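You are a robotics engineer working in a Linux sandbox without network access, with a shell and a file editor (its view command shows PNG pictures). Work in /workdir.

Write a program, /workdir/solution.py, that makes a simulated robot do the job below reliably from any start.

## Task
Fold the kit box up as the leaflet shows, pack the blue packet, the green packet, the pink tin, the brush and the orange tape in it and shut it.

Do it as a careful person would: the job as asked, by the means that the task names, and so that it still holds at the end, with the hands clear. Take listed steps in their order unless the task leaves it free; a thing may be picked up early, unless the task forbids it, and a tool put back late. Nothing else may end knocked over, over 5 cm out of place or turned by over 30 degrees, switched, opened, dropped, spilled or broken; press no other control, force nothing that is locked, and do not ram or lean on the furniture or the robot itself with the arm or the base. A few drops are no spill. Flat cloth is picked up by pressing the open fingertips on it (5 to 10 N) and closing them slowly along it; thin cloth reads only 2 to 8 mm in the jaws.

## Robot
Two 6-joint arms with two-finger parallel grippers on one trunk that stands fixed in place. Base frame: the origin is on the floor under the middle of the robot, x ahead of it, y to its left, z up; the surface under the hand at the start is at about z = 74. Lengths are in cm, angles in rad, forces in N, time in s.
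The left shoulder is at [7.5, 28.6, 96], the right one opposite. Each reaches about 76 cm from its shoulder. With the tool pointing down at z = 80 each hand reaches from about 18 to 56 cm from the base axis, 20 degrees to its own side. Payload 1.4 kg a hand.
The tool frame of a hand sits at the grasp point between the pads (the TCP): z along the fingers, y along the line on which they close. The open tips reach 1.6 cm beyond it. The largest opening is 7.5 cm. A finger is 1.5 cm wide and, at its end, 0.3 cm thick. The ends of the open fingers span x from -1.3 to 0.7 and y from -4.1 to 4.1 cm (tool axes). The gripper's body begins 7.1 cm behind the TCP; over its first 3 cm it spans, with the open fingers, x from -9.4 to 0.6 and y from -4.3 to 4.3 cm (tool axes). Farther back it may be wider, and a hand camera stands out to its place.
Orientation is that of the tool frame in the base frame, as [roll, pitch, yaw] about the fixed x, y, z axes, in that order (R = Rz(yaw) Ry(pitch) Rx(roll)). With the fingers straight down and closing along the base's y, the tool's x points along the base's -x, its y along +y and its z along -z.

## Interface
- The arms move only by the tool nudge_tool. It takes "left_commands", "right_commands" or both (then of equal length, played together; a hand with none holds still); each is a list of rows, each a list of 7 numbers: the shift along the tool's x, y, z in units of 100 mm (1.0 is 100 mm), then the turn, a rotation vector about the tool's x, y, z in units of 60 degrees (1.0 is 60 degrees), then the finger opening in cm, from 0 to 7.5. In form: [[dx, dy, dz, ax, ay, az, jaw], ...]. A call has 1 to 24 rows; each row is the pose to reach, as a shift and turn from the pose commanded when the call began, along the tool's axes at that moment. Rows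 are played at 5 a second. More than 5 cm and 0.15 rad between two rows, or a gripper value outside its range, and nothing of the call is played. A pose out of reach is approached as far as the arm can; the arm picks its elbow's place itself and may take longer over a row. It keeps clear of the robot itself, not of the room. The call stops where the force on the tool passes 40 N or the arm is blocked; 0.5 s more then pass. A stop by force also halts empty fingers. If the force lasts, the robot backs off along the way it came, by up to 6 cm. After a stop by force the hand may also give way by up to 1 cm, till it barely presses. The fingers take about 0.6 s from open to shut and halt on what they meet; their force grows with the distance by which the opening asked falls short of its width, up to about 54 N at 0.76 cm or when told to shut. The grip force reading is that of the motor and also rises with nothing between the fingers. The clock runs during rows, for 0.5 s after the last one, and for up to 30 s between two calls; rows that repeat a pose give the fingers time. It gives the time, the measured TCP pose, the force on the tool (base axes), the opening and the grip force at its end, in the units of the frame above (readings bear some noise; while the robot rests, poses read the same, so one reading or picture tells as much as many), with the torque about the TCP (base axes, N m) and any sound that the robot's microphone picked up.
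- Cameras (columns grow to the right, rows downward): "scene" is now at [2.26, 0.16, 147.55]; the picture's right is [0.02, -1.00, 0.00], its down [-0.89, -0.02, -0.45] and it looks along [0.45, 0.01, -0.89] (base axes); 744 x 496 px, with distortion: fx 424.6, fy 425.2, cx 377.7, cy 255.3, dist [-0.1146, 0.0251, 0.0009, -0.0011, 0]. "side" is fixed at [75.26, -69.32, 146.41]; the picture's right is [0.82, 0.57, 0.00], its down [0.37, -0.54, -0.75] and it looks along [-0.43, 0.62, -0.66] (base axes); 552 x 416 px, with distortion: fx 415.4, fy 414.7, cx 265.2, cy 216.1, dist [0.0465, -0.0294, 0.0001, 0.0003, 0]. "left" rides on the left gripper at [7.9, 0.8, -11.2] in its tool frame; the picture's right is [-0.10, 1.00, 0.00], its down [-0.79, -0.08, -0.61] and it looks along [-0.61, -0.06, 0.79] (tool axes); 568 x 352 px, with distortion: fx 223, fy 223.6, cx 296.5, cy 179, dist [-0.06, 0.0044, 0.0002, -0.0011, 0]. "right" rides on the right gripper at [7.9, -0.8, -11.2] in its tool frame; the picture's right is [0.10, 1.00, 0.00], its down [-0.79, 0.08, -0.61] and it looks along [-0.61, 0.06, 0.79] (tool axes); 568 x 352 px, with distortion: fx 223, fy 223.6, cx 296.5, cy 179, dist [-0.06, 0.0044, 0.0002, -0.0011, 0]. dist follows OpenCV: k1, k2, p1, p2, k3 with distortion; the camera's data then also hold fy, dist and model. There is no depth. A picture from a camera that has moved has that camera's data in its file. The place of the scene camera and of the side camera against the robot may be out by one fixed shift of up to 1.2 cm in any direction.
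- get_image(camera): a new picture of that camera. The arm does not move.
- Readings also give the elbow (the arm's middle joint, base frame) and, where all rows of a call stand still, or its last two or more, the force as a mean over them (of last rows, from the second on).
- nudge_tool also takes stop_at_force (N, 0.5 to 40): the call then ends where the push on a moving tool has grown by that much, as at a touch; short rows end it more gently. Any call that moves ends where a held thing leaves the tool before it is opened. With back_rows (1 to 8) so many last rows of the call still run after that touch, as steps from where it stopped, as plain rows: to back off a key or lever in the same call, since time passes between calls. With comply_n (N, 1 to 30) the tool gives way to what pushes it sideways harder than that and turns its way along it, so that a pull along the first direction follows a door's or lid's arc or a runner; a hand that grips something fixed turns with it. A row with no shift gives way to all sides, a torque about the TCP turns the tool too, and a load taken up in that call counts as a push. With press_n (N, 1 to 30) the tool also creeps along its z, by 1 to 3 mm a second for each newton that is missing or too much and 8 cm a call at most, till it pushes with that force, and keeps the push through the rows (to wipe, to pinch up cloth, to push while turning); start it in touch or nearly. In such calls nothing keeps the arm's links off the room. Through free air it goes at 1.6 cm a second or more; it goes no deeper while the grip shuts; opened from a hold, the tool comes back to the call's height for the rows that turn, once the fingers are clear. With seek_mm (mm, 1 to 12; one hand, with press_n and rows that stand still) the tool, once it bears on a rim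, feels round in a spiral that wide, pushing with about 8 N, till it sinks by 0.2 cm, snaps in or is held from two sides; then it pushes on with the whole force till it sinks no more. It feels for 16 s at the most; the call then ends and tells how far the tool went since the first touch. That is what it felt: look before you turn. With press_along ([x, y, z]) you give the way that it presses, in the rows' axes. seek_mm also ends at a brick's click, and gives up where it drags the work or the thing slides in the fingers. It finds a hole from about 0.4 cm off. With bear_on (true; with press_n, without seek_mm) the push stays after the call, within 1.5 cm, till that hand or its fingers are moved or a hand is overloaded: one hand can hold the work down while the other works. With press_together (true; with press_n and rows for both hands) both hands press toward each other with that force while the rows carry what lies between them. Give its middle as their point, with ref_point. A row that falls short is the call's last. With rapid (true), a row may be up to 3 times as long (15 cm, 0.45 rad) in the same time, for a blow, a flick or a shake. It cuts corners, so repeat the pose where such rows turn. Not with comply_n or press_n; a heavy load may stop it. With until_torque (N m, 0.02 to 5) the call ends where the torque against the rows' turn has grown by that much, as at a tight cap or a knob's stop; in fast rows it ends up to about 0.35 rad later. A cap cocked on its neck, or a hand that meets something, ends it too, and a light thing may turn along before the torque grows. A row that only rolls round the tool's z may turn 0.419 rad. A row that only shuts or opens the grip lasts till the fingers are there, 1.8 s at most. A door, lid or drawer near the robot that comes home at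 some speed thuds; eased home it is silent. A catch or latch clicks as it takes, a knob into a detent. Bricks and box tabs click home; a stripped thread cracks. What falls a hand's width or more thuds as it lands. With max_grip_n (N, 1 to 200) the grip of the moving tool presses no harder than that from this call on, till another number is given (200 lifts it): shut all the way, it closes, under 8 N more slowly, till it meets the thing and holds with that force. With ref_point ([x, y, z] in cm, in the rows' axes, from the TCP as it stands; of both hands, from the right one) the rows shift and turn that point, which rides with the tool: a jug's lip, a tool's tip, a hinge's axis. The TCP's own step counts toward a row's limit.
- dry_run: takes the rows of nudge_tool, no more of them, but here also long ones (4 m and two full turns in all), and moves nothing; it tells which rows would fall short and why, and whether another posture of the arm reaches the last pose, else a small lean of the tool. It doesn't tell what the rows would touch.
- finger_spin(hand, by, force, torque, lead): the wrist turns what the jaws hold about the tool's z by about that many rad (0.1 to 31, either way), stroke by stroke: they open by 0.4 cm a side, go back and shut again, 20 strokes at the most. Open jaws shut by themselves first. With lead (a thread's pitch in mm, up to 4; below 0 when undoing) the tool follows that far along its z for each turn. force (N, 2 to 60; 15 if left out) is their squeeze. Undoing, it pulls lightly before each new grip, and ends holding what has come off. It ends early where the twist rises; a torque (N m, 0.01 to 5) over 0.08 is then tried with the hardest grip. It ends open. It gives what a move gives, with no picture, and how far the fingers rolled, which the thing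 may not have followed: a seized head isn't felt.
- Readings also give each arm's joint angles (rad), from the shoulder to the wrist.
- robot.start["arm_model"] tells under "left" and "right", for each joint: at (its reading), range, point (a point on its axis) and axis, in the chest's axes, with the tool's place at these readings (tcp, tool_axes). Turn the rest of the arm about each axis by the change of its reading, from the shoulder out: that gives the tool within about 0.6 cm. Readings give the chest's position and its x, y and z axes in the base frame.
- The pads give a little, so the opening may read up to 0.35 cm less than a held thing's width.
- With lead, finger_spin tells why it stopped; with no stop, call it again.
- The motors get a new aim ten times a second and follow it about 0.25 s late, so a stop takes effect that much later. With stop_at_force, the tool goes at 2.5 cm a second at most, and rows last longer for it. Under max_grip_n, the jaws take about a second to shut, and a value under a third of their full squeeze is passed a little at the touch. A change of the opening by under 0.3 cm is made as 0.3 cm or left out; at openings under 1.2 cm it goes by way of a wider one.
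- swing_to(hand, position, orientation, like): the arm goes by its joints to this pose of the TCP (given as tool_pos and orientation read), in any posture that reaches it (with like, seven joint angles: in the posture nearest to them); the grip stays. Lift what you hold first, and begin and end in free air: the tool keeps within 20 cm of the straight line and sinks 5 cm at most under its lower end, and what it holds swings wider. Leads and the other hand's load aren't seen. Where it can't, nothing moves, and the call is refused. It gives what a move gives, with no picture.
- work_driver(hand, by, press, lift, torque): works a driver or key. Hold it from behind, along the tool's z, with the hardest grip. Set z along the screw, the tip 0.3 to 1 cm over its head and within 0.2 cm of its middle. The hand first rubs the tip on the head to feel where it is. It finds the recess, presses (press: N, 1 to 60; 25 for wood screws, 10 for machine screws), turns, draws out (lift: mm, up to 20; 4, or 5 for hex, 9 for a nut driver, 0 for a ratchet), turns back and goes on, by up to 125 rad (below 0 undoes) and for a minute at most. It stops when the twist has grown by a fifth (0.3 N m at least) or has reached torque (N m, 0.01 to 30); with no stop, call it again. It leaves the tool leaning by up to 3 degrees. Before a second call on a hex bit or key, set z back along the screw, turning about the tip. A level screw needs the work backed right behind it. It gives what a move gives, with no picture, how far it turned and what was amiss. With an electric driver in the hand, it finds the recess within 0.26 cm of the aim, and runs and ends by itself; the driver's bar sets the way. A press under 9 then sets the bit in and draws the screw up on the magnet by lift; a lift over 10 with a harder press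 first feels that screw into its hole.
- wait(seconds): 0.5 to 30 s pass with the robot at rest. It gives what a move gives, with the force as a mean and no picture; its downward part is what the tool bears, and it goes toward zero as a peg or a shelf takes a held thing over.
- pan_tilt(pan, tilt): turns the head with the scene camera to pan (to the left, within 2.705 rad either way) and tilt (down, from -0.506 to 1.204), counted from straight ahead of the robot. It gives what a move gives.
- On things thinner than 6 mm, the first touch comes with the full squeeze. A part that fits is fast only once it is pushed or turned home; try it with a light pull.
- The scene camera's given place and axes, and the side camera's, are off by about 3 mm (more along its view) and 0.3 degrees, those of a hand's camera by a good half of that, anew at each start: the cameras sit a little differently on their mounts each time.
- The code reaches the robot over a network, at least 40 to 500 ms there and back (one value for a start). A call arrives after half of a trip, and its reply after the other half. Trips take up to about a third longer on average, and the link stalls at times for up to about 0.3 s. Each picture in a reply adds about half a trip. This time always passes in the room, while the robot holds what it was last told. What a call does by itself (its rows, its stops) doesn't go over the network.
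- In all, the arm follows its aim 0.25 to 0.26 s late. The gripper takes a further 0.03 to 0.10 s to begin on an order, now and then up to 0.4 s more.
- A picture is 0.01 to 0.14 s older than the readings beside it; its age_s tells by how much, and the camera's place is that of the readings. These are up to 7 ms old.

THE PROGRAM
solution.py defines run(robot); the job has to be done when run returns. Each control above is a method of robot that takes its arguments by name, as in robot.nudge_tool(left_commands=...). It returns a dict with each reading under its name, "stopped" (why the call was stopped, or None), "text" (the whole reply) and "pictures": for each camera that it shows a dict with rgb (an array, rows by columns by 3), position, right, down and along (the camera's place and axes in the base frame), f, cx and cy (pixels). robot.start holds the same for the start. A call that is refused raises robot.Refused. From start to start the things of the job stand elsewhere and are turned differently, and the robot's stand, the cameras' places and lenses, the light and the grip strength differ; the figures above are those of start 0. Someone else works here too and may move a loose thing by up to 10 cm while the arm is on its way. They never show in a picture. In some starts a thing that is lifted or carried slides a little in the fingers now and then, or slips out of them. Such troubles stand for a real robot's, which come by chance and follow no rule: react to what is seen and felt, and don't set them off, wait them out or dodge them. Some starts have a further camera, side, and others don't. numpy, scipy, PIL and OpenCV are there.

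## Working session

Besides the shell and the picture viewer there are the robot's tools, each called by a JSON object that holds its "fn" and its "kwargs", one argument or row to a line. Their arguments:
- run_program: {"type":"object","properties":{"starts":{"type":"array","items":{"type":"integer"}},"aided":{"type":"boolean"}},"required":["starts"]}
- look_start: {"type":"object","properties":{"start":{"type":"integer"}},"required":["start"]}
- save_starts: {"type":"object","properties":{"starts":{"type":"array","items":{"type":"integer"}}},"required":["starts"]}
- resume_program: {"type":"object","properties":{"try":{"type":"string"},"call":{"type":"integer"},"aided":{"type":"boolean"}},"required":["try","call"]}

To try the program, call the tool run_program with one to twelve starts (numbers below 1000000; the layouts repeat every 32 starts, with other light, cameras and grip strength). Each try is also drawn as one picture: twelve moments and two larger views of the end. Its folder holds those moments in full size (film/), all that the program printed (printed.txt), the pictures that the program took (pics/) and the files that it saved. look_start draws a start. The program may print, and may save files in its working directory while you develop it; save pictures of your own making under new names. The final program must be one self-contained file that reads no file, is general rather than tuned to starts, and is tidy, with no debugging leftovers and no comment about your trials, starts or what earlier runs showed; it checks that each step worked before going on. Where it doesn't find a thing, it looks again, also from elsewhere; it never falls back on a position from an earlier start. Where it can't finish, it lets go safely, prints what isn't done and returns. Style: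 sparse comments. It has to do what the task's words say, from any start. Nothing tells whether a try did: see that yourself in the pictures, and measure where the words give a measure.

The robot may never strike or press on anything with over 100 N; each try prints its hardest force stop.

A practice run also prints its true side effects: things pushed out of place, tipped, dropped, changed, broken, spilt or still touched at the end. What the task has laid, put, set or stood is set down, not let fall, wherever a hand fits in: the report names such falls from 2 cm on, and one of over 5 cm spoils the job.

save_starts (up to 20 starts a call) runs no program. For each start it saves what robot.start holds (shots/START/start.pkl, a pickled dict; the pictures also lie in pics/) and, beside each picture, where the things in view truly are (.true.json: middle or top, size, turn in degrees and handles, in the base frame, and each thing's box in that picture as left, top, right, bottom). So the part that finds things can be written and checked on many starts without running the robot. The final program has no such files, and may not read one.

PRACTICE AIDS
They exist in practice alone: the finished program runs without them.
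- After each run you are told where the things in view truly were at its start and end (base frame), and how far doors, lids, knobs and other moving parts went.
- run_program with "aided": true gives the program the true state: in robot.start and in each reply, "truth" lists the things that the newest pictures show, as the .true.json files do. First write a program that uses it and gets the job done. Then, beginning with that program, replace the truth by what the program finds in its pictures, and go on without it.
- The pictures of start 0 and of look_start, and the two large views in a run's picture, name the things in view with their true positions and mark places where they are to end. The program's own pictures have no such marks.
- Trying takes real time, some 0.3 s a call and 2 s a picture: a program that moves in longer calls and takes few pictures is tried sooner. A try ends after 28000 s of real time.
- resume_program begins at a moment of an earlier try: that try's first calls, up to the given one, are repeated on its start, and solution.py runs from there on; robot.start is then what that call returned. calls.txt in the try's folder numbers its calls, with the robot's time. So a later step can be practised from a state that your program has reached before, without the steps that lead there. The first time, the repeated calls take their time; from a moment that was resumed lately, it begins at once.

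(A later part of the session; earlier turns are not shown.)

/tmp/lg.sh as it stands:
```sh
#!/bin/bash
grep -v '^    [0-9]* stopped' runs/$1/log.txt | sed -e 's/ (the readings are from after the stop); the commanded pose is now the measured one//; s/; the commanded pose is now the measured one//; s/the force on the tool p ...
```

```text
truly, at the start (base frame, cm): kit box middle [52.3, -10.4, 74.1], turned 14.0 degrees; blue packet middle [49.1, -47.2, 74.9], turned 163.0 degrees; kit box inside top [52.3, -10.2, 74.3], turned 14.0 degrees; green packet middle [52.8, -37.2, 74.9], turned 50.0 degrees; pink tin middle [66.1, -37.0, 74.8], turned -148.0 degrees; brush middle [41.4, 41.9, 74.9], turned 26.0 degrees; orange tape middle [50.4, 33.9, 74.9], turned -16.0 degrees; kit box left lid wing middle [35.3, 9.3, 74.1], turned to 0.0 degrees (shut 90.0, open 0.0); kit box left back ear middle [37.1, -2.2, 74.1], turned to 0.0 degrees (shut 90.0, open 0.0); kit box lid middle [46.7, 11.8, 74.1], turned to 0.0 degrees (shut 90.0, open 0.0); kit box lid flap middle [44.1, 22.3, 74.1], turned to 0.0 degrees (shut 90.0, open 0.0); kit box back wall middle [49.5, 1.0, 74.1], turned to -0.0 degrees (shut 90.0, open 0.0); kit box left side middle [40.0, -13.5, 74.1], turned to 0.0 degrees (shut 90.0, open 0.0); kit box right lid wing middle [58.0, 15.0, 74.1], turned to 0.0 degrees (shut 90.0, open 0.0); kit box right back ear middle [61.8, 4.0, 74.1], turned to 0.0 degrees (shut 90.0, open 0.0); kit box left front ear middle [42.8, -24.9, 74.1], turned to -0.0 degrees (shut 90.0, open 0.0)
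truly, at the end (base frame, cm): kit box middle [58.2, 7.3, 74.2], turned 28.0 degrees; blue packet middle [49.1, -47.2, 74.9], turned 163.0 degrees; kit box inside top [58.1, 7.4, 74.3], turned 28.0 degrees; green packet middle [52.8, -37.2, 74.9], turned 50.0 degrees; pink tin middle [66.1, -37.0, 74.8], turned -148.0 degrees; brush middle [45.6, 45.9, 74.9], turned 42.0 degrees; orange tape middle [60.5, 38.5, 74.9], turned 5.0 degrees; kit box lid flap middle [42.5, 37.1, 74.2], turned to 0.0 degrees (shut 90.0, open 0.0); kit box left lid wing middle [37.0, 22.4, 74.2], turned to 0.0 degrees (shut 90.0, open 0.0); kit box lid middle [47.5, 27.6, 74.1], turned to 0.0 degrees (shut 90.0, open 0.0); kit box left back ear middle [43.0, 12.5, 76.6], turned to 1.4 degrees (shut 90.0, open 0.0); kit box right lid wing middle [57.7, 33.3, 74.2], turned to 0.2 degrees (shut 90.0, open 0.0); kit box back wall middle [52.7, 17.7, 74.2], turned to -0.0 degrees (shut 90.0, open 0.0)
truly, parts that move: kit box left lid wing turns from 90 (shut) to 0 (open) degrees: 0 at the start, 0 to 0.1 on the way, 0 at the end; kit box left back ear turns from 90 (shut) to 0 (open) degrees: 0 at the start, -1.3 to 4 on the way, 1.4 at the end; kit box lid turns from 90 (shut) to 0 (open) degrees: 0 at the start, -0.4 to 0.1 on the way, 0 at the end; kit box lid flap turns from 90 (shut) to 0 (open) degrees: 0 at the start, 0 to 0 on the way, 0 at the end; kit box back wall turns from 90 (shut) to 0 (open) degrees: -0 at the start, -1.1 to 1.9 on the way, -0 at the end; kit box left side turns from 90 (shut) to 0 (open) degrees: 0 at the start, 0 to 117.8 on the way, 68.9 at the end; kit box right lid wing turns from 90 (shut) to 0 (open) degrees: 0 at the start, 0 to 0.3 on the way, 0.2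 at the end; kit box right back ear turns from 90 (shut) to 0 (open) degrees: 0 at the start, -38 to 1.7 on the way, -32.2 at the end

start 94: the program ran to its end; ended at 1399 s after 670 calls; force stops 1, the hardest at 40 N; side effects: none; picture: runs/134_start94/film.png
truly, at the start (base frame, cm): kit box middle [46.7, 8.3, 74.1], turned -176.0 degrees; blue packet middle [37.9, -36.4, 74.9], turned 12.0 degrees; kit box inside top [46.7, 8.2, 74.3], turned -176.0 degrees; green packet middle [51.3, -35.0, 74.9], turned 3.0 degrees; pink tin middle [61.0, -31.7, 74.8], turned 164.0 degrees; brush middle [50.4, 57.9, 74.9], turned 32.0 degrees; orange tape middle [36.7, 47.9, 74.9], turned 125.0 degrees; clamp bar middle [60.0, -64.0, 74.5], turned 0.0 degrees; kit box lid flap middle [48.7, -25.3, 74.1], turned to 0.0 degrees (shut 90.0, open 0.0); kit box inner wall middle [45.6, 25.8, 74.1], turned to -0.0 degrees (shut 90.0, open 0.0); kit box wall top middle [45.7, 22.9, 74.1], turned to -0.0 degrees (shut 90.0, open 0.0); purple swatch middle [51.0, -81.0, 74.4], turned -90.0 degrees; kit box right front ear middle [33.2, 19.3, 74.1], turned to -0.0 degrees (shut 90.0, open 0.0); kit box right lid wing middle [36.4, -15.6, 74.1], turned to 0.0 degrees (shut 90.0, open 0.0); kit box front wall middle [45.9, 20.0, 74.1], turned to -0.0 degrees (shut 90.0, open 0.0); kit box lid middle [48.1, -14.5, 74.1], turned to 0.0 degrees (shut 90.0, open 0.0)
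truly, at the end (base frame, cm): kit box middle [41.8, 4.8, 74.1], turned 175.0 degrees; blue packet middle [45.5, 0.9, 75.2], turned 87.0 degrees; kit box inside top [41.8, 4.6, 74.3], turned 175.0 degrees; green packet middle [35.4, 1.4, 75.2], turned 85.0 degrees; pink tin middle [37.4, 8.6, 75.1], turned -132.0 degrees; brush middle [40.6, 0.4, 75.2], turned -95.0 degrees; orange tape middle [45.0, 7.5, 75.2], turned 20.0 degrees; kit box right front ear middle [35.3, 14.2, 76.7], turned to 89.6 degrees (shut 90.0, open 0.0); kit box wall top middle [42.5, 13.6, 79.2], turned to 93.3 degrees (shut 90.0, open 0.0); kit box front wall middle [42.6, 13.9, 76.7], turned to 89.5 degrees (shut 90.0, open 0.0); kit box inner wall middle [42.5, 13.3, 76.7], turned to 87.2 degrees (shut 90.0, open 0.0); kit box lid flap middle [42.5, 12.8, 76.7], turned to 84.6 degrees (shut 90.0, open 0.0); kit box right side middle [31.7, 5.6, 76.7], turned to 89.6 degrees (shut 90.0, open 0.0); kit box right lid wing middle [32.1, 5.2, 77.0], turned to 89.7 degrees (shut 90.0, open 0.0)
truly, parts that move: kit box lid flap turns from 90 (shut) to 0 (open) degrees: 0 at the start, 0 to 118.5 on the way, 84.6 at the end; kit box inner wall turns from 90 (shut) to 0 (open) degrees: -0 at the start, -0.1 to 122.9 on the way, 87.2 at the end; kit box wall top turns from 90 (shut) to 0 (open) degrees: -0 at the start, -2.1 to 93.3 on the way, 93.3 at the end; kit box right front ear turns from 90 (shut) to 0 (open) degrees: -0 at the start, -13.4 to 167.3 on the way, 89.6 at the end; kit box right lid wing turns from 90 (shut) to 0 (open) degrees: 0 at the start, 0 to 172 on the way, 89.7 at the end; kit box front wall turns from 90 (shut) to 0 (open) degrees: -0 at the start, -1.1 to 94.6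 on the way, 89.5 at the end; kit box lid turns from 90 (shut) to 0 (open) degrees: 0 at the start, -1.8 to 94.5 on the way, 93.8 at the end; kit box right side turns from 90 (shut) to 0 (open) degrees: 0 at the start, 0 to 144 on the way, 89.6 at the end

start 95: the program ran to its end; ended at 631 s after 343 calls; force stops 0; side effects: none; picture: runs/134_start95/film.png
truly, at the start (base frame, cm): kit box middle [49.0, 2.1, 74.1], turned 0.0 degrees; blue packet middle [43.8, -23.7, 74.9], turned 153.0 degrees; kit box inside top [49.0, 2.3, 74.3], turned 0.0 degrees; green packet middle [54.8, -31.7, 74.9], turned -60.0 degrees; pink tin middle [36.9, -39.1, 74.8], turned -40.0 degrees; brush middle [50.9, 47.5, 74.9], turned 139.0 degrees; orange tape middle [29.5, 37.0, 74.9], turned -74.0 degrees; kit box left back ear middle [36.4, 13.9, 74.1], turned to 0.0 degrees (shut 90.0, open 0.0); kit box left lid wing middle [37.5, 25.5, 74.1], turned to 0.0 degrees (shut 90.0, open 0.0); kit box back wall middle [49.1, 13.8, 74.1], turned to -0.0 degrees (shut 90.0, open 0.0); kit box lid middle [49.2, 25.0, 74.1], turned to 0.0 degrees (shut 90.0, open 0.0); kit box left side middle [36.3, 2.2, 74.1], turned to 0.0 degrees (shut 90.0, open 0.0); kit box lid flap middle [49.3, 35.8, 74.1], turned to 0.0 degrees (shut 90.0, open 0.0); kit box right lid wing middle [60.9, 25.3, 74.1], turned to 0.0 degrees (shut 90.0, open 0.0); kit box right back ear middle [61.8, 13.7, 74.1], turned to 0.0 degrees (shut 90.0, open 0.0); kit box left front ear middle [36.2, -9.5, 74.1], turned to -0.0 degrees (shut 90.0, open 0.0)
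truly, at the end (base frame, cm): kit box middle [39.2, 2.6, 74.2], turned -25.0 degrees; blue packet middle [43.8, -23.7, 74.9], turned 153.0 degrees; kit box inside top [39.2, 2.8, 74.3], turned -25.0 degrees; green packet middle [54.8, -31.7, 74.9], turned -60.0 degrees; pink tin middle [36.9, -39.1, 74.8], turned -40.0 degrees; brush middle [50.9, 47.5, 74.9], turned 139.0 degrees; orange tape middle [29.5, 37.0, 74.9], turned -74.0 degrees; kit box left lid wing middle [38.3, 28.7, 74.2], turned to 0.1 degrees (shut 90.0, open 0.0); kit box left back ear middle [32.8, 17.8, 76.5], turned to -36.8 degrees (shut 90.0, open 0.0); kit box inner wall middle [31.9, -13.1, 74.8], turned to 15.7 degrees (shut 90.0, open 0.0); kit box lid middle [48.8, 23.5, 74.1], turned to 0.0 degrees (shut 90.0, open 0.0); kit box lid flap middle [53.3, 33.2, 74.2], turned to 0.0 degrees (shut 90.0, open 0.0); kit box wall top middle [33.0, -10.6, 74.2], turned to 0.1 degrees (shut 90.0, open 0.0); kit box left side middle [29.7, 7.0, 76.7], turned to 83.8 degrees (shut 90.0, open 0.0); kit box back wall middle [44.1, 13.3, 74.2], turned to -0.0 degrees (shut 90.0, open 0.0); kit box front wall middle [34.3, -8.0, 74.2], turned to 0.0 degrees (shut 90.0, open 0.0)
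truly, parts that move: kit box left back ear turns from 90 (shut) to 0 (open) degrees: 0 at the start, -48.4 to 0.3 on the way, -36.8 at the end; kit box left lid wing turns from 90 (shut) to 0 (open) degrees: 0 at the start, 0 to 0.1 on the way, 0.1 at the end; kit box back wall turns from 90 (shut) to 0 (open) degrees: -0 at the start, -1.6 to 1 on the way, -0 at the end; kit box lid turns from 90 (shut) to 0 (open) degrees: 0 at the start, -0.6 to 0.3 on the way, 0 at the end; kit box left side turns from 90 (shut) to 0 (open) degrees: 0 at the start, 0 to 153.5 on the way, 83.8 at the end; kit box lid flap turns from 90 (shut) to 0 (open) degrees: 0 at the start, 0 to 0 on the way, 0 at the end; kit box right lid wing turns from 90 (shut) to 0 (open) degrees: 0 at the start, 0 to 0 on the way, 0 at the end; kit box right back ear turns from 90 (shut) to 0 (open) degrees: 0 at the start, -36.6 to 0.5 on the way, -36.3 at the end

start 97: the program ran to its end; ended at 1796 s after 854 calls; force stops 2, the hardest at 40 N; side effects: none; picture: runs/134_start97/film.png
truly, at the start (base frame, cm): kit box middle [44.6, -15.5, 74.1], turned 18.0 degrees; blue packet middle [29.3, -46.2, 74.9], turned 70.0 degrees; kit box inside top [44.5, -15.3, 74.3], turned 18.0 degrees; green packet middle [43.1, -52.0, 74.9], turned 75.0 degrees; pink tin middle [47.4, -41.3, 74.8], turned -176.0 degrees; brush middle [63.3, 35.3, 74.9], turned 104.0 degrees; orange tape middle [30.4, 41.8, 74.9], turned -122.0 degrees; kit box left lid wing middle [26.3, 3.0, 74.1], turned to 0.0 degrees (shut 90.0, open 0.0); kit box left side middle [32.5, -19.4, 74.1], turned to 0.0 degrees (shut 90.0, open 0.0); kit box left front ear middle [36.1, -30.6, 74.1],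 turned to -0.0 degrees (shut 90.0, open 0.0); kit box lid middle [37.5, 6.3, 74.1], turned to 0.0 degrees (shut 90.0, open 0.0); kit box left back ear middle [28.9, -8.3, 74.1], turned to 0.0 degrees (shut 90.0, open 0.0); kit box lid flap middle [34.2, 16.5, 74.1], turned to 0.0 degrees (shut 90.0, open 0.0); kit box front wall middle [48.2, -26.6, 74.1], turned to -0.0 degrees (shut 90.0, open 0.0); kit box back wall middle [41.0, -4.3, 74.1], turned to -0.0 degrees (shut 90.0, open 0.0); kit box wall top middle [49.1, -29.4, 74.1], turned to -0.0 degrees (shut 90.0, open 0.0)
truly, at the end (base frame, cm): kit box middle [45.8, -14.1, 74.1], turned 3.0 degrees; blue packet middle [40.0, -9.8, 75.2], turned -87.0 degrees; kit box inside top [45.8, -13.9, 74.3], turned 3.0 degrees; green packet middle [50.3, -9.2, 75.2], turned -86.0 degrees; pink tin middle [48.9, -15.6, 75.1], turned -60.0 degrees; brush middle [45.5, -9.3, 75.2], turned -88.0 degrees; orange tape middle [41.7, -16.2, 75.2], turned 160.0 degrees; kit box left front ear middle [39.1, -23.3, 76.7], turned to 89.6 degrees (shut 90.0, open 0.0); kit box wall top middle [46.3, -22.9, 79.3], turned to 90.0 degrees (shut 90.0, open 0.0); kit box left side middle [35.6, -14.7, 76.7], turned to 89.6 degrees (shut 90.0, open 0.0); kit box front wall middle [46.3, -23.2, 76.7], turned to 89.5 degrees (shut 90.0, open 0.0); kit box left lid wing middle [36.0, -14.2, 76.9], turned to 89.5 degrees (shut 90.0, open 0.0); kit box inner wall middle [46.3, -22.6, 76.7], turned to 90.4 degrees (shut 90.0, open 0.0); kit box lid flap middle [46.2, -22.1, 76.5], turned to 83.8 degrees (shut 90.0, open 0.0); kit box lid middle [45.7, -13.4, 78.9], turned to 94.5 degrees (shut 90.0, open 0.0); kit box right front ear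 middle [53.5, -22.5, 76.7], turned to 89.6 degrees (shut 90.0, open 0.0)
truly, parts that move: kit box left lid wing turns from 90 (shut) to 0 (open) degrees: 0 at the start, 0 to 172 on the way, 89.5 at the end; kit box left side turns from 90 (shut) to 0 (open) degrees: 0 at the start, 0 to 161.1 on the way, 89.6 at the end; kit box left front ear turns from 90 (shut) to 0 (open) degrees: -0 at the start, -76 to 168.4 on the way, 89.6 at the end; kit box lid turns from 90 (shut) to 0 (open) degrees: 0 at the start, -2.7 to 94.5 on the way, 94.5 at the end; kit box left back ear turns from 90 (shut) to 0 (open) degrees: 0 at the start, -76 to 168.3 on the way, 89.7 at the end; kit box lid flap turns from 90 (shut) to 0 (open) degrees: 0 at the start, 0 to 117.3 on the way, 83.8 at the end; kit box front wall turns from 90 (shut) to 0 (open) degrees: -0 at the start, -0.8 to 91 on the way, 89.5 at the end; kit box back wall turns from 90 (shut) to 0 (open) degrees: -0 at the start, -2 to 90.5 on the way, 87.7 at the end

start 111: the program ran to its end; ended at 1320 s after 689 calls; force stops 2, the hardest at 40 N; side effects: none; picture: runs/134_start111/film.png
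truly, at the start (base frame, cm): kit box middle [42.2, -1.3, 74.1], turned -22.0 degrees; blue packet middle [33.6, -26.2, 74.9], turned 51.0 degrees; kit box inside top [42.3, -1.1, 74.3], turned -22.0 degrees; green packet middle [45.7, -33.4, 74.9], turned 141.0 degrees; pink tin middle [54.9, -23.4, 74.8], turned -99.0 degrees; brush middle [40.8, 37.8, 74.9], turned -5.0 degrees; orange tape middle [50.8, 57.0, 74.9], turned 40.0 degrees; kit box left front ear middle [26.1, -7.5, 74.1], turned to -0.0 degrees (shut 90.0, open 0.0); kit box wall top middle [36.9, -14.9, 74.1], turned to -0.0 degrees (shut 90.0, open 0.0); kit box inner wall middle [35.8, -17.5, 74.1], turned to -0.0 degrees (shut 90.0, open 0.0); kit box front wall middle [37.9, -12.2, 74.1], turned to -0.0 degrees (shut 90.0, open 0.0); kit box left back ear middle [34.7, 14.3, 74.1], turned to 0.0 degrees (shut 90.0, open 0.0); kit box left side middle [30.4, 3.4, 74.1], turned to 0.0 degrees (shut 90.0, open 0.0); kit box right front ear middle [49.7, -16.8, 74.1], turned to -0.0 degrees (shut 90.0, open 0.0); kit box left lid wing middle [39.9, 24.7, 74.1], turned to 0.0 degrees (shut 90.0, open 0.0); kit box back wall middle [46.5, 9.7, 74.1], turned to -0.0 degrees (shut 90.0, open 0.0)
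truly, at the end (base frame, cm): kit box middle [35.5, -3.5, 74.1], turned -7.0 degrees; blue packet middle [30.1, 0.6, 75.2], turned 83.0 degrees; kit box inside top [35.5, -3.3, 74.3], turned -7.0 degrees; green packet middle [40.3, -0.5, 75.2], turned -97.0 degrees; pink tin middle [38.1, -6.8, 75.1], turned -17.0 degrees; brush middle [35.7, 0.5, 75.2], turned -97.0 degrees; orange tape middle [31.2, -6.2, 75.2], turned -105.0 degrees; kit box wall top middle [34.5, -12.3, 79.3], turned to 87.8 degrees (shut 90.0, open 0.0); kit box left front ear middle [27.3, -11.4, 76.7], turned to 89.6 degrees (shut 90.0, open 0.0); kit box front wall middle [34.5, -12.6, 76.7], turned to 89.5 degrees (shut 90.0, open 0.0); kit box inner wall middle [34.5, -12.0, 76.8], turned to 92.7 degrees (shut 90.0, open 0.0); kit box lid flap middle [34.6, -11.5, 76.5], turned to 84.0 degrees (shut 90.0, open 0.0); kit box right front ear middle [41.7, -13.1, 76.7], turned to 89.6 degrees (shut 90.0, open 0.0); kit box left back ear middle [29.2, 6.1, 76.7], turned to 89.5 degrees (shut 90.0, open 0.0); kit box back wall middle [36.6, 5.7, 76.7], turned to 87.6 degrees (shut 90.0, open 0.0)
truly, parts that move: kit box left front ear turns from 90 (shut) to 0 (open) degrees: -0 at the start, -15 to 168.6 on the way, 89.6 at the end; kit box wall top turns from 90 (shut) to 0 (open) degrees: -0 at the start, -1 to 87.8 on the way, 87.8 at the end; kit box inner wall turns from 90 (shut) to 0 (open) degrees: -0 at the start, -0 to 122.2 on the way, 92.7 at the end; kit box front wall turns from 90 (shut) to 0 (open) degrees: -0 at the start, -0.5 to 91.7 on the way, 89.5 at the end; kit box left back ear turns from 90 (shut) to 0 (open) degrees: 0 at the start, -15 to 167.2 on the way,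 89.5 at the end; kit box left side turns from 90 (shut) to 0 (open) degrees: 0 at the start, 0 to 144.8 on the way, 89.6 at the end; kit box right front ear turns from 90 (shut) to 0 (open) degrees: -0 at the start, -48.1 to 156.3 on the way, 89.6 at the end; kit box left lid wing turns from 90 (shut) to 0 (open) degrees: 0 at the start, 0 to 172 on the way, 90.4 at the end

start 115: the program ran to its end; ended at 1993 s after 938 calls; force stops 2, the hardest at 40 N; side effects: none; picture: runs/134_start115/film.png
truly, at the start (base frame, cm): kit box middle [47.2, 6.2, 74.1], turned -17.0 degrees; blue packet middle [58.7, -28.4, 74.9], turned 77.0 degrees; kit box inside top [47.3, 6.4, 74.3], turned -17.0 degrees; green packet middle [46.3, -24.4, 74.9], turned -53.0 degrees; pink tin middle [36.5, -24.3, 74.8], turned -107.0 degrees; brush middle [46.0, 51.7, 74.9], turned 100.0 degrees; orange tape middle [34.9, 36.3, 74.9], turned 3.0 degrees; kit box left back ear middle [38.4, 21.1, 74.1], turned to 0.0 degrees (shut 90.0, open 0.0); kit box left lid wing middle [42.7, 31.9, 74.1], turned to 0.0 degrees (shut 90.0, open 0.0); kit box left side middle [35.0, 9.9, 74.1], turned to 0.0 degrees (shut 90.0, open 0.0); kit box back wall middle [50.6, 17.4, 74.1], turned to -0.0 degrees (shut 90.0, open 0.0); kit box lid middle [53.8, 28.2, 74.1], turned to 0.0 degrees (shut 90.0, open 0.0); kit box left front ear middle [31.6, -1.4, 74.1], turned to -0.0 degrees (shut 90.0, open 0.0); kit box lid flap middle [56.9, 38.4, 74.1], turned to 0.0 degrees (shut 90.0, open 0.0); kit box right back ear middle [62.7, 13.7, 74.1], turned to 0.0 degrees (shut 90.0, open 0.0); clamp bar middle [55.0, -69.0, 74.5], turned 0.0 degrees
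truly, at the end (base frame, cm): kit box middle [35.6, -9.2, 74.1], turned -12.0 degrees; blue packet middle [31.5, -3.8, 75.2], turned 84.0 degrees; kit box inside top [35.7, -9.0, 74.3], turned -12.0 degrees; green packet middle [41.2, -6.0, 75.2], turned 79.0 degrees; pink tin middle [38.3, -12.6, 75.1], turned -23.0 degrees; brush middle [36.0, -5.3, 75.2], turned -102.0 degrees; orange tape middle [31.6, -10.7, 75.2], turned -20.0 degrees; kit box wall top middle [33.8, -17.8, 79.3], turned to 88.3 degrees (shut 90.0, open 0.0); kit box left front ear middle [26.7, -16.4, 76.7], turned to 89.6 degrees (shut 90.0, open 0.0); kit box front wall middle [33.7, -18.2, 76.7], turned to 89.5 degrees (shut 90.0, open 0.0); kit box inner wall middle [33.9, -17.5, 76.8], turned to 92.0 degrees (shut 90.0, open 0.0); kit box lid flap middle [34.0, -17.1, 76.6], turned to 84.2 degrees (shut 90.0, open 0.0); kit box right front ear middle [40.9, -19.3, 76.7], turned to 89.6 degrees (shut 90.0, open 0.0); kit box lid middle [35.8, -8.5, 79.0], turned to 94.3 degrees (shut 90.0, open 0.0); kit box left side middle [25.7, -7.1, 76.7], turned to 89.6 degrees (shut 90.0, open 0.0); kit box left lid wing middle [26.2, -6.8, 77.0], turned to 89.8 degrees (shut 90.0, open 0.0)
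truly, parts that move: kit box left back ear turns from 90 (shut) to 0 (open) degrees: 0 at the start, -70.9 to 168.4 on the way, 89.6 at the end; kit box left lid wing turns from 90 (shut) to 0 (open) degrees: 0 at the start, 0 to 172 on the way, 89.8 at the end; kit box left side turns from 90 (shut) to 0 (open) degrees: 0 at the start, 0 to 160.2 on the way, 89.6 at the end; kit box back wall turns from 90 (shut) to 0 (open) degrees: -0 at the start, -1.8 to 90.5 on the way, 87.7 at the end; kit box lid turns from 90 (shut) to 0 (open) degrees: 0 at the start, -1.8 to 94.5 on the way, 94.3 at the end; kit box left front ear turns from 90 (shut) to 0 (open) degrees: -0 at the start, -70.9 to 167.5 on the way, 89.6 at the end; kit box lid flap turns from 90 (shut) to 0 (open) degrees: 0 at the start, 0 to 120.5 on the way, 84.2 at the end; kit box right back ear turns from 90 (shut) to 0 (open) degrees: 0 at the start, -40.8 to 163.5 on the way, 89.6 at the end
```

```bash
cd /workdir; /tmp/lg.sh 134_start93 170 | grep -v "rise" | head -42; echo; /tmp/lg.sh 134_start95 170 | grep -v "rise" | tail -32 | head -26
```

```text
42 55s cal None [35 106 -62 55.2] [76.3 -4.3 11.5] {'blue ': 0.4, 'green': 0.9, 'pink ': 0.7, 'orang': 0.5, 'brush': 0.5} | [52 -10 15.] [0.1 0.4 0.7] 
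checkpoint cal call 43
55 70s slide r m0.4 [52.6 -9.9 0.3] [54.4 -7 0.3] | [54 -8 15.] [0.3 0.6 1 ] 
69 101s pinch l m0.5 side- [26.] | [54 -8 15.] [0.1 0.4 0.9] s- 7/8
82 126s pinch l m0.5 side- [26.] | [55 -9 18.] [0.1 0.4 0.2] s- 12/13
95 148s slide r m3.4 [55.2 -8.6 0.3] [55 -5.7 0.3] | [55 -7 17.] [0.2 0.6 0.4] 
113 181s roll l m2.2 side- [120.] | [56 -7 18.] [0.1 0.5 1.1] s- 60/60
125 205s slide r m5.4 [55.6 -6.7 0.3] [45.6 -3.7 0.7] | [46 -4 41.] [0.1 0.4 0.1] 
139 240s pinch l m0.3 side+ [42.] | [46 -4 41.] [-0 0.4 0.3] s+ 17/16
156 267s roll l m1.5 side+ [151.] | [47 -3 44.] [0.1 0.4 0.1] s+ 75/75
169 294s flatten l m2.5 side+ | [47 -3 44.] [0 0.5 0.2] s+ 84/85 fe+ -31/-38 be+ -31/-32
creasing the side-: the right arm stopped in row 16 (right hand): 40 N
191 336s review None | [49 1 52.] [0.1 0.5 0.5] fe+ -31/-32 s- 65/65
creasing the side-: the right arm stopped in row 17 (right hand): 40 N
211 375s review None | [51 4 54.] [0 0.5 0.3] 
creasing the side-: the right arm stopped in row 15 (right hand): 40 N
233 417s review None | [52 8 49.] [-0 0.4 0.2] s- 79/69
245 442s flatten l m2.0 side- | [54 8 42.] [-0.1 0.3 0.6] fe+ -32/-20 s- 70/71 fe- -10/-12
253 454s flatten l m2.0 side- | [56 8 37.] [-0 0.4 0 ] fe+ -32/-14
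261 466s flatten l m2.1 side- | [57 8 31.] [-0.1 0.4 0.5] sh0.80 fe+ -32/-8
269 479s flatten l m2.1 side- | [58 8 28.] [-0.1 0.4 -0.1] sh0.77 fe+ -32/-5
Traceback (most recent call last):
 File "solution.py", line 2393, in run
 try: f()
 ~^^
 File "solution.py", line 1933, in fold_sides
 self.crease(name)
 ~~~~~~~~~~~^^^^^^
 File "solution.py", line 1924, in crease
 self.persist('creasing the ' + name, lambda: name in self.pressed and self.box.angle[name] > 82, step, len(depths), family(name))
 ~~~~~~~~~~~~^^^^^^^^^^^^^^^^^^^^^^^^^^^^^^^^^^^^^^^^^^^^^^^^^^^^^^^^^^^^^^^^^^^^^^^^^^^^^^^^^^^^^^^^^^^^^^^^^^^^^^^^^^^^^^^^^^^^^
 File "solution.py", line 1776, in persist
 raise Trouble(what + ' is not done')
<run_path>.Trouble: creasing the side- is not done

cpu 40

236 443s review None | [37 3 -26.] [0.5 -0.1 0.1] 
246 460s slide l m3.5 [37.3 2.7 -0.5] [39.4 5.8 -0.5] | [39 6 -26.] [0.4 -0.1 0.3] inn 17/16
256 473s slide l m5.0 [39.1 5.8 -0.4] [39.1 2.8 -0.4] | [39 3 -25.] [0.4 -0.1 -0.2] 
folding the back ear+: no postures for both hands
261 483s review None | [39 3 -25.] [0.5 -0.1 -0.2] 
271 501s slide r m4.5 [38.9 3.1 -0.4] [36.9 0.1 -0.6] | [36 -0 -33.] [0.5 -0.1 -0 ] 
284 525s slide l m2.3 [36.4 -0.2 -0.6] [38.4 2.8 -0.4] | [38 3 -25.] [0.5 -0.2 -0.1] 
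folding the back ear+: no postures for both hands
290 537s review None | [39 3 -25.] [0.6 -0.1 -0.3] 
300 555s slide r m5.1 [38.6 2.8 -0.4] [36.6 -0.2 -0.6] | [36 -1 -33.] [0.6 -0.1 -0.1] 
310 569s slide r m5.7 [36.1 -0.5 -0.6] [38.1 2.5 -0.4] | [38 2 -25.] [0.6 -0.1 -0.2] 
folding the back ear+: no postures for both hands
315 579s review None | [38 3 -25.] [0.6 -0.1 -0.3] 
326 596s slide l m3.8 [37.9 2.4 -0.4] [40 5.5 -0.4] | [40 5 -25.] [0.4 -0.2 -0.2] 
337 618s slide r m6.3 [39.6 5.7 -0.4] [39.5 2.5 -0.4] | [40 3 -25.] [0.4 -0 -0 ] 
folding the back ear+: no postures for both hands
343 630s review None | [40 3 -25.] [0.5 -0.1 0.1] 
Traceback (most recent call last):
 File "solution.py", line 2393, in run
 try: f()
 ~^^
 File "solution.py", line 1943, in fold_ears
 self.fold_ear(name)
 ~~~~~~~~~~~~~^^^^^^
 File "solution.py", line 1845, in fold_ear
 self.persist('folding the ' + name, lambda: self.box.angle[name] > enough, step, tries, [name])
```

```bash
cd /workdir; wc -l src/*.py; ls runs | tail -15; cat mkfinal.sh; cat /tmp/lg.sh
```

```text
    91 src/a_base.py
   134 src/b_reach.py
   129 src/c_arm.py
    93 src/d_box.py
   173 src/d_room.py
   174 src/d_view.py
   239 src/e_rig.py
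   212 src/f_eyes.py
   327 src/g_strokes.py
   389 src/h_fold.py
   178 src/i_pack.py
   118 src/j_shut.py
   121 src/x_aid.py
    39 src/x_eyes.py
    19 src/x_main.py
    17 src/z_run.py
  2453 total
133_start79
133_start82
133_start83
134_start111
134_start115
134_start84
134_start86
134_start88
134_start90
134_start91
134_start92
134_start93
134_start94
134_start95
134_start97
#!/bin/bash
cd /workdir/src; cat a_base.py b_reach.py c_arm.py d_box.py d_view.py d_room.py e_rig.py f_eyes.py g_strokes.py h_fold.py i_pack.py j_shut.py z_run.py | grep -v '^ *self\.log(' > ../solution.py; cd ..; python3 -c "import solution"
#!/bin/bash
grep -v '^    [0-9]* stopped' runs/$1/log.txt | sed -e 's/ (the readings are from after the stop); the commanded pose is now the measured one//; s/; the commanded pose is now the measured one//; s/the force on the tool passed its limit at//; s/  */ /g; s/\[ /[/g; s/\. / /g' | cut -c1-${2:-170}
```

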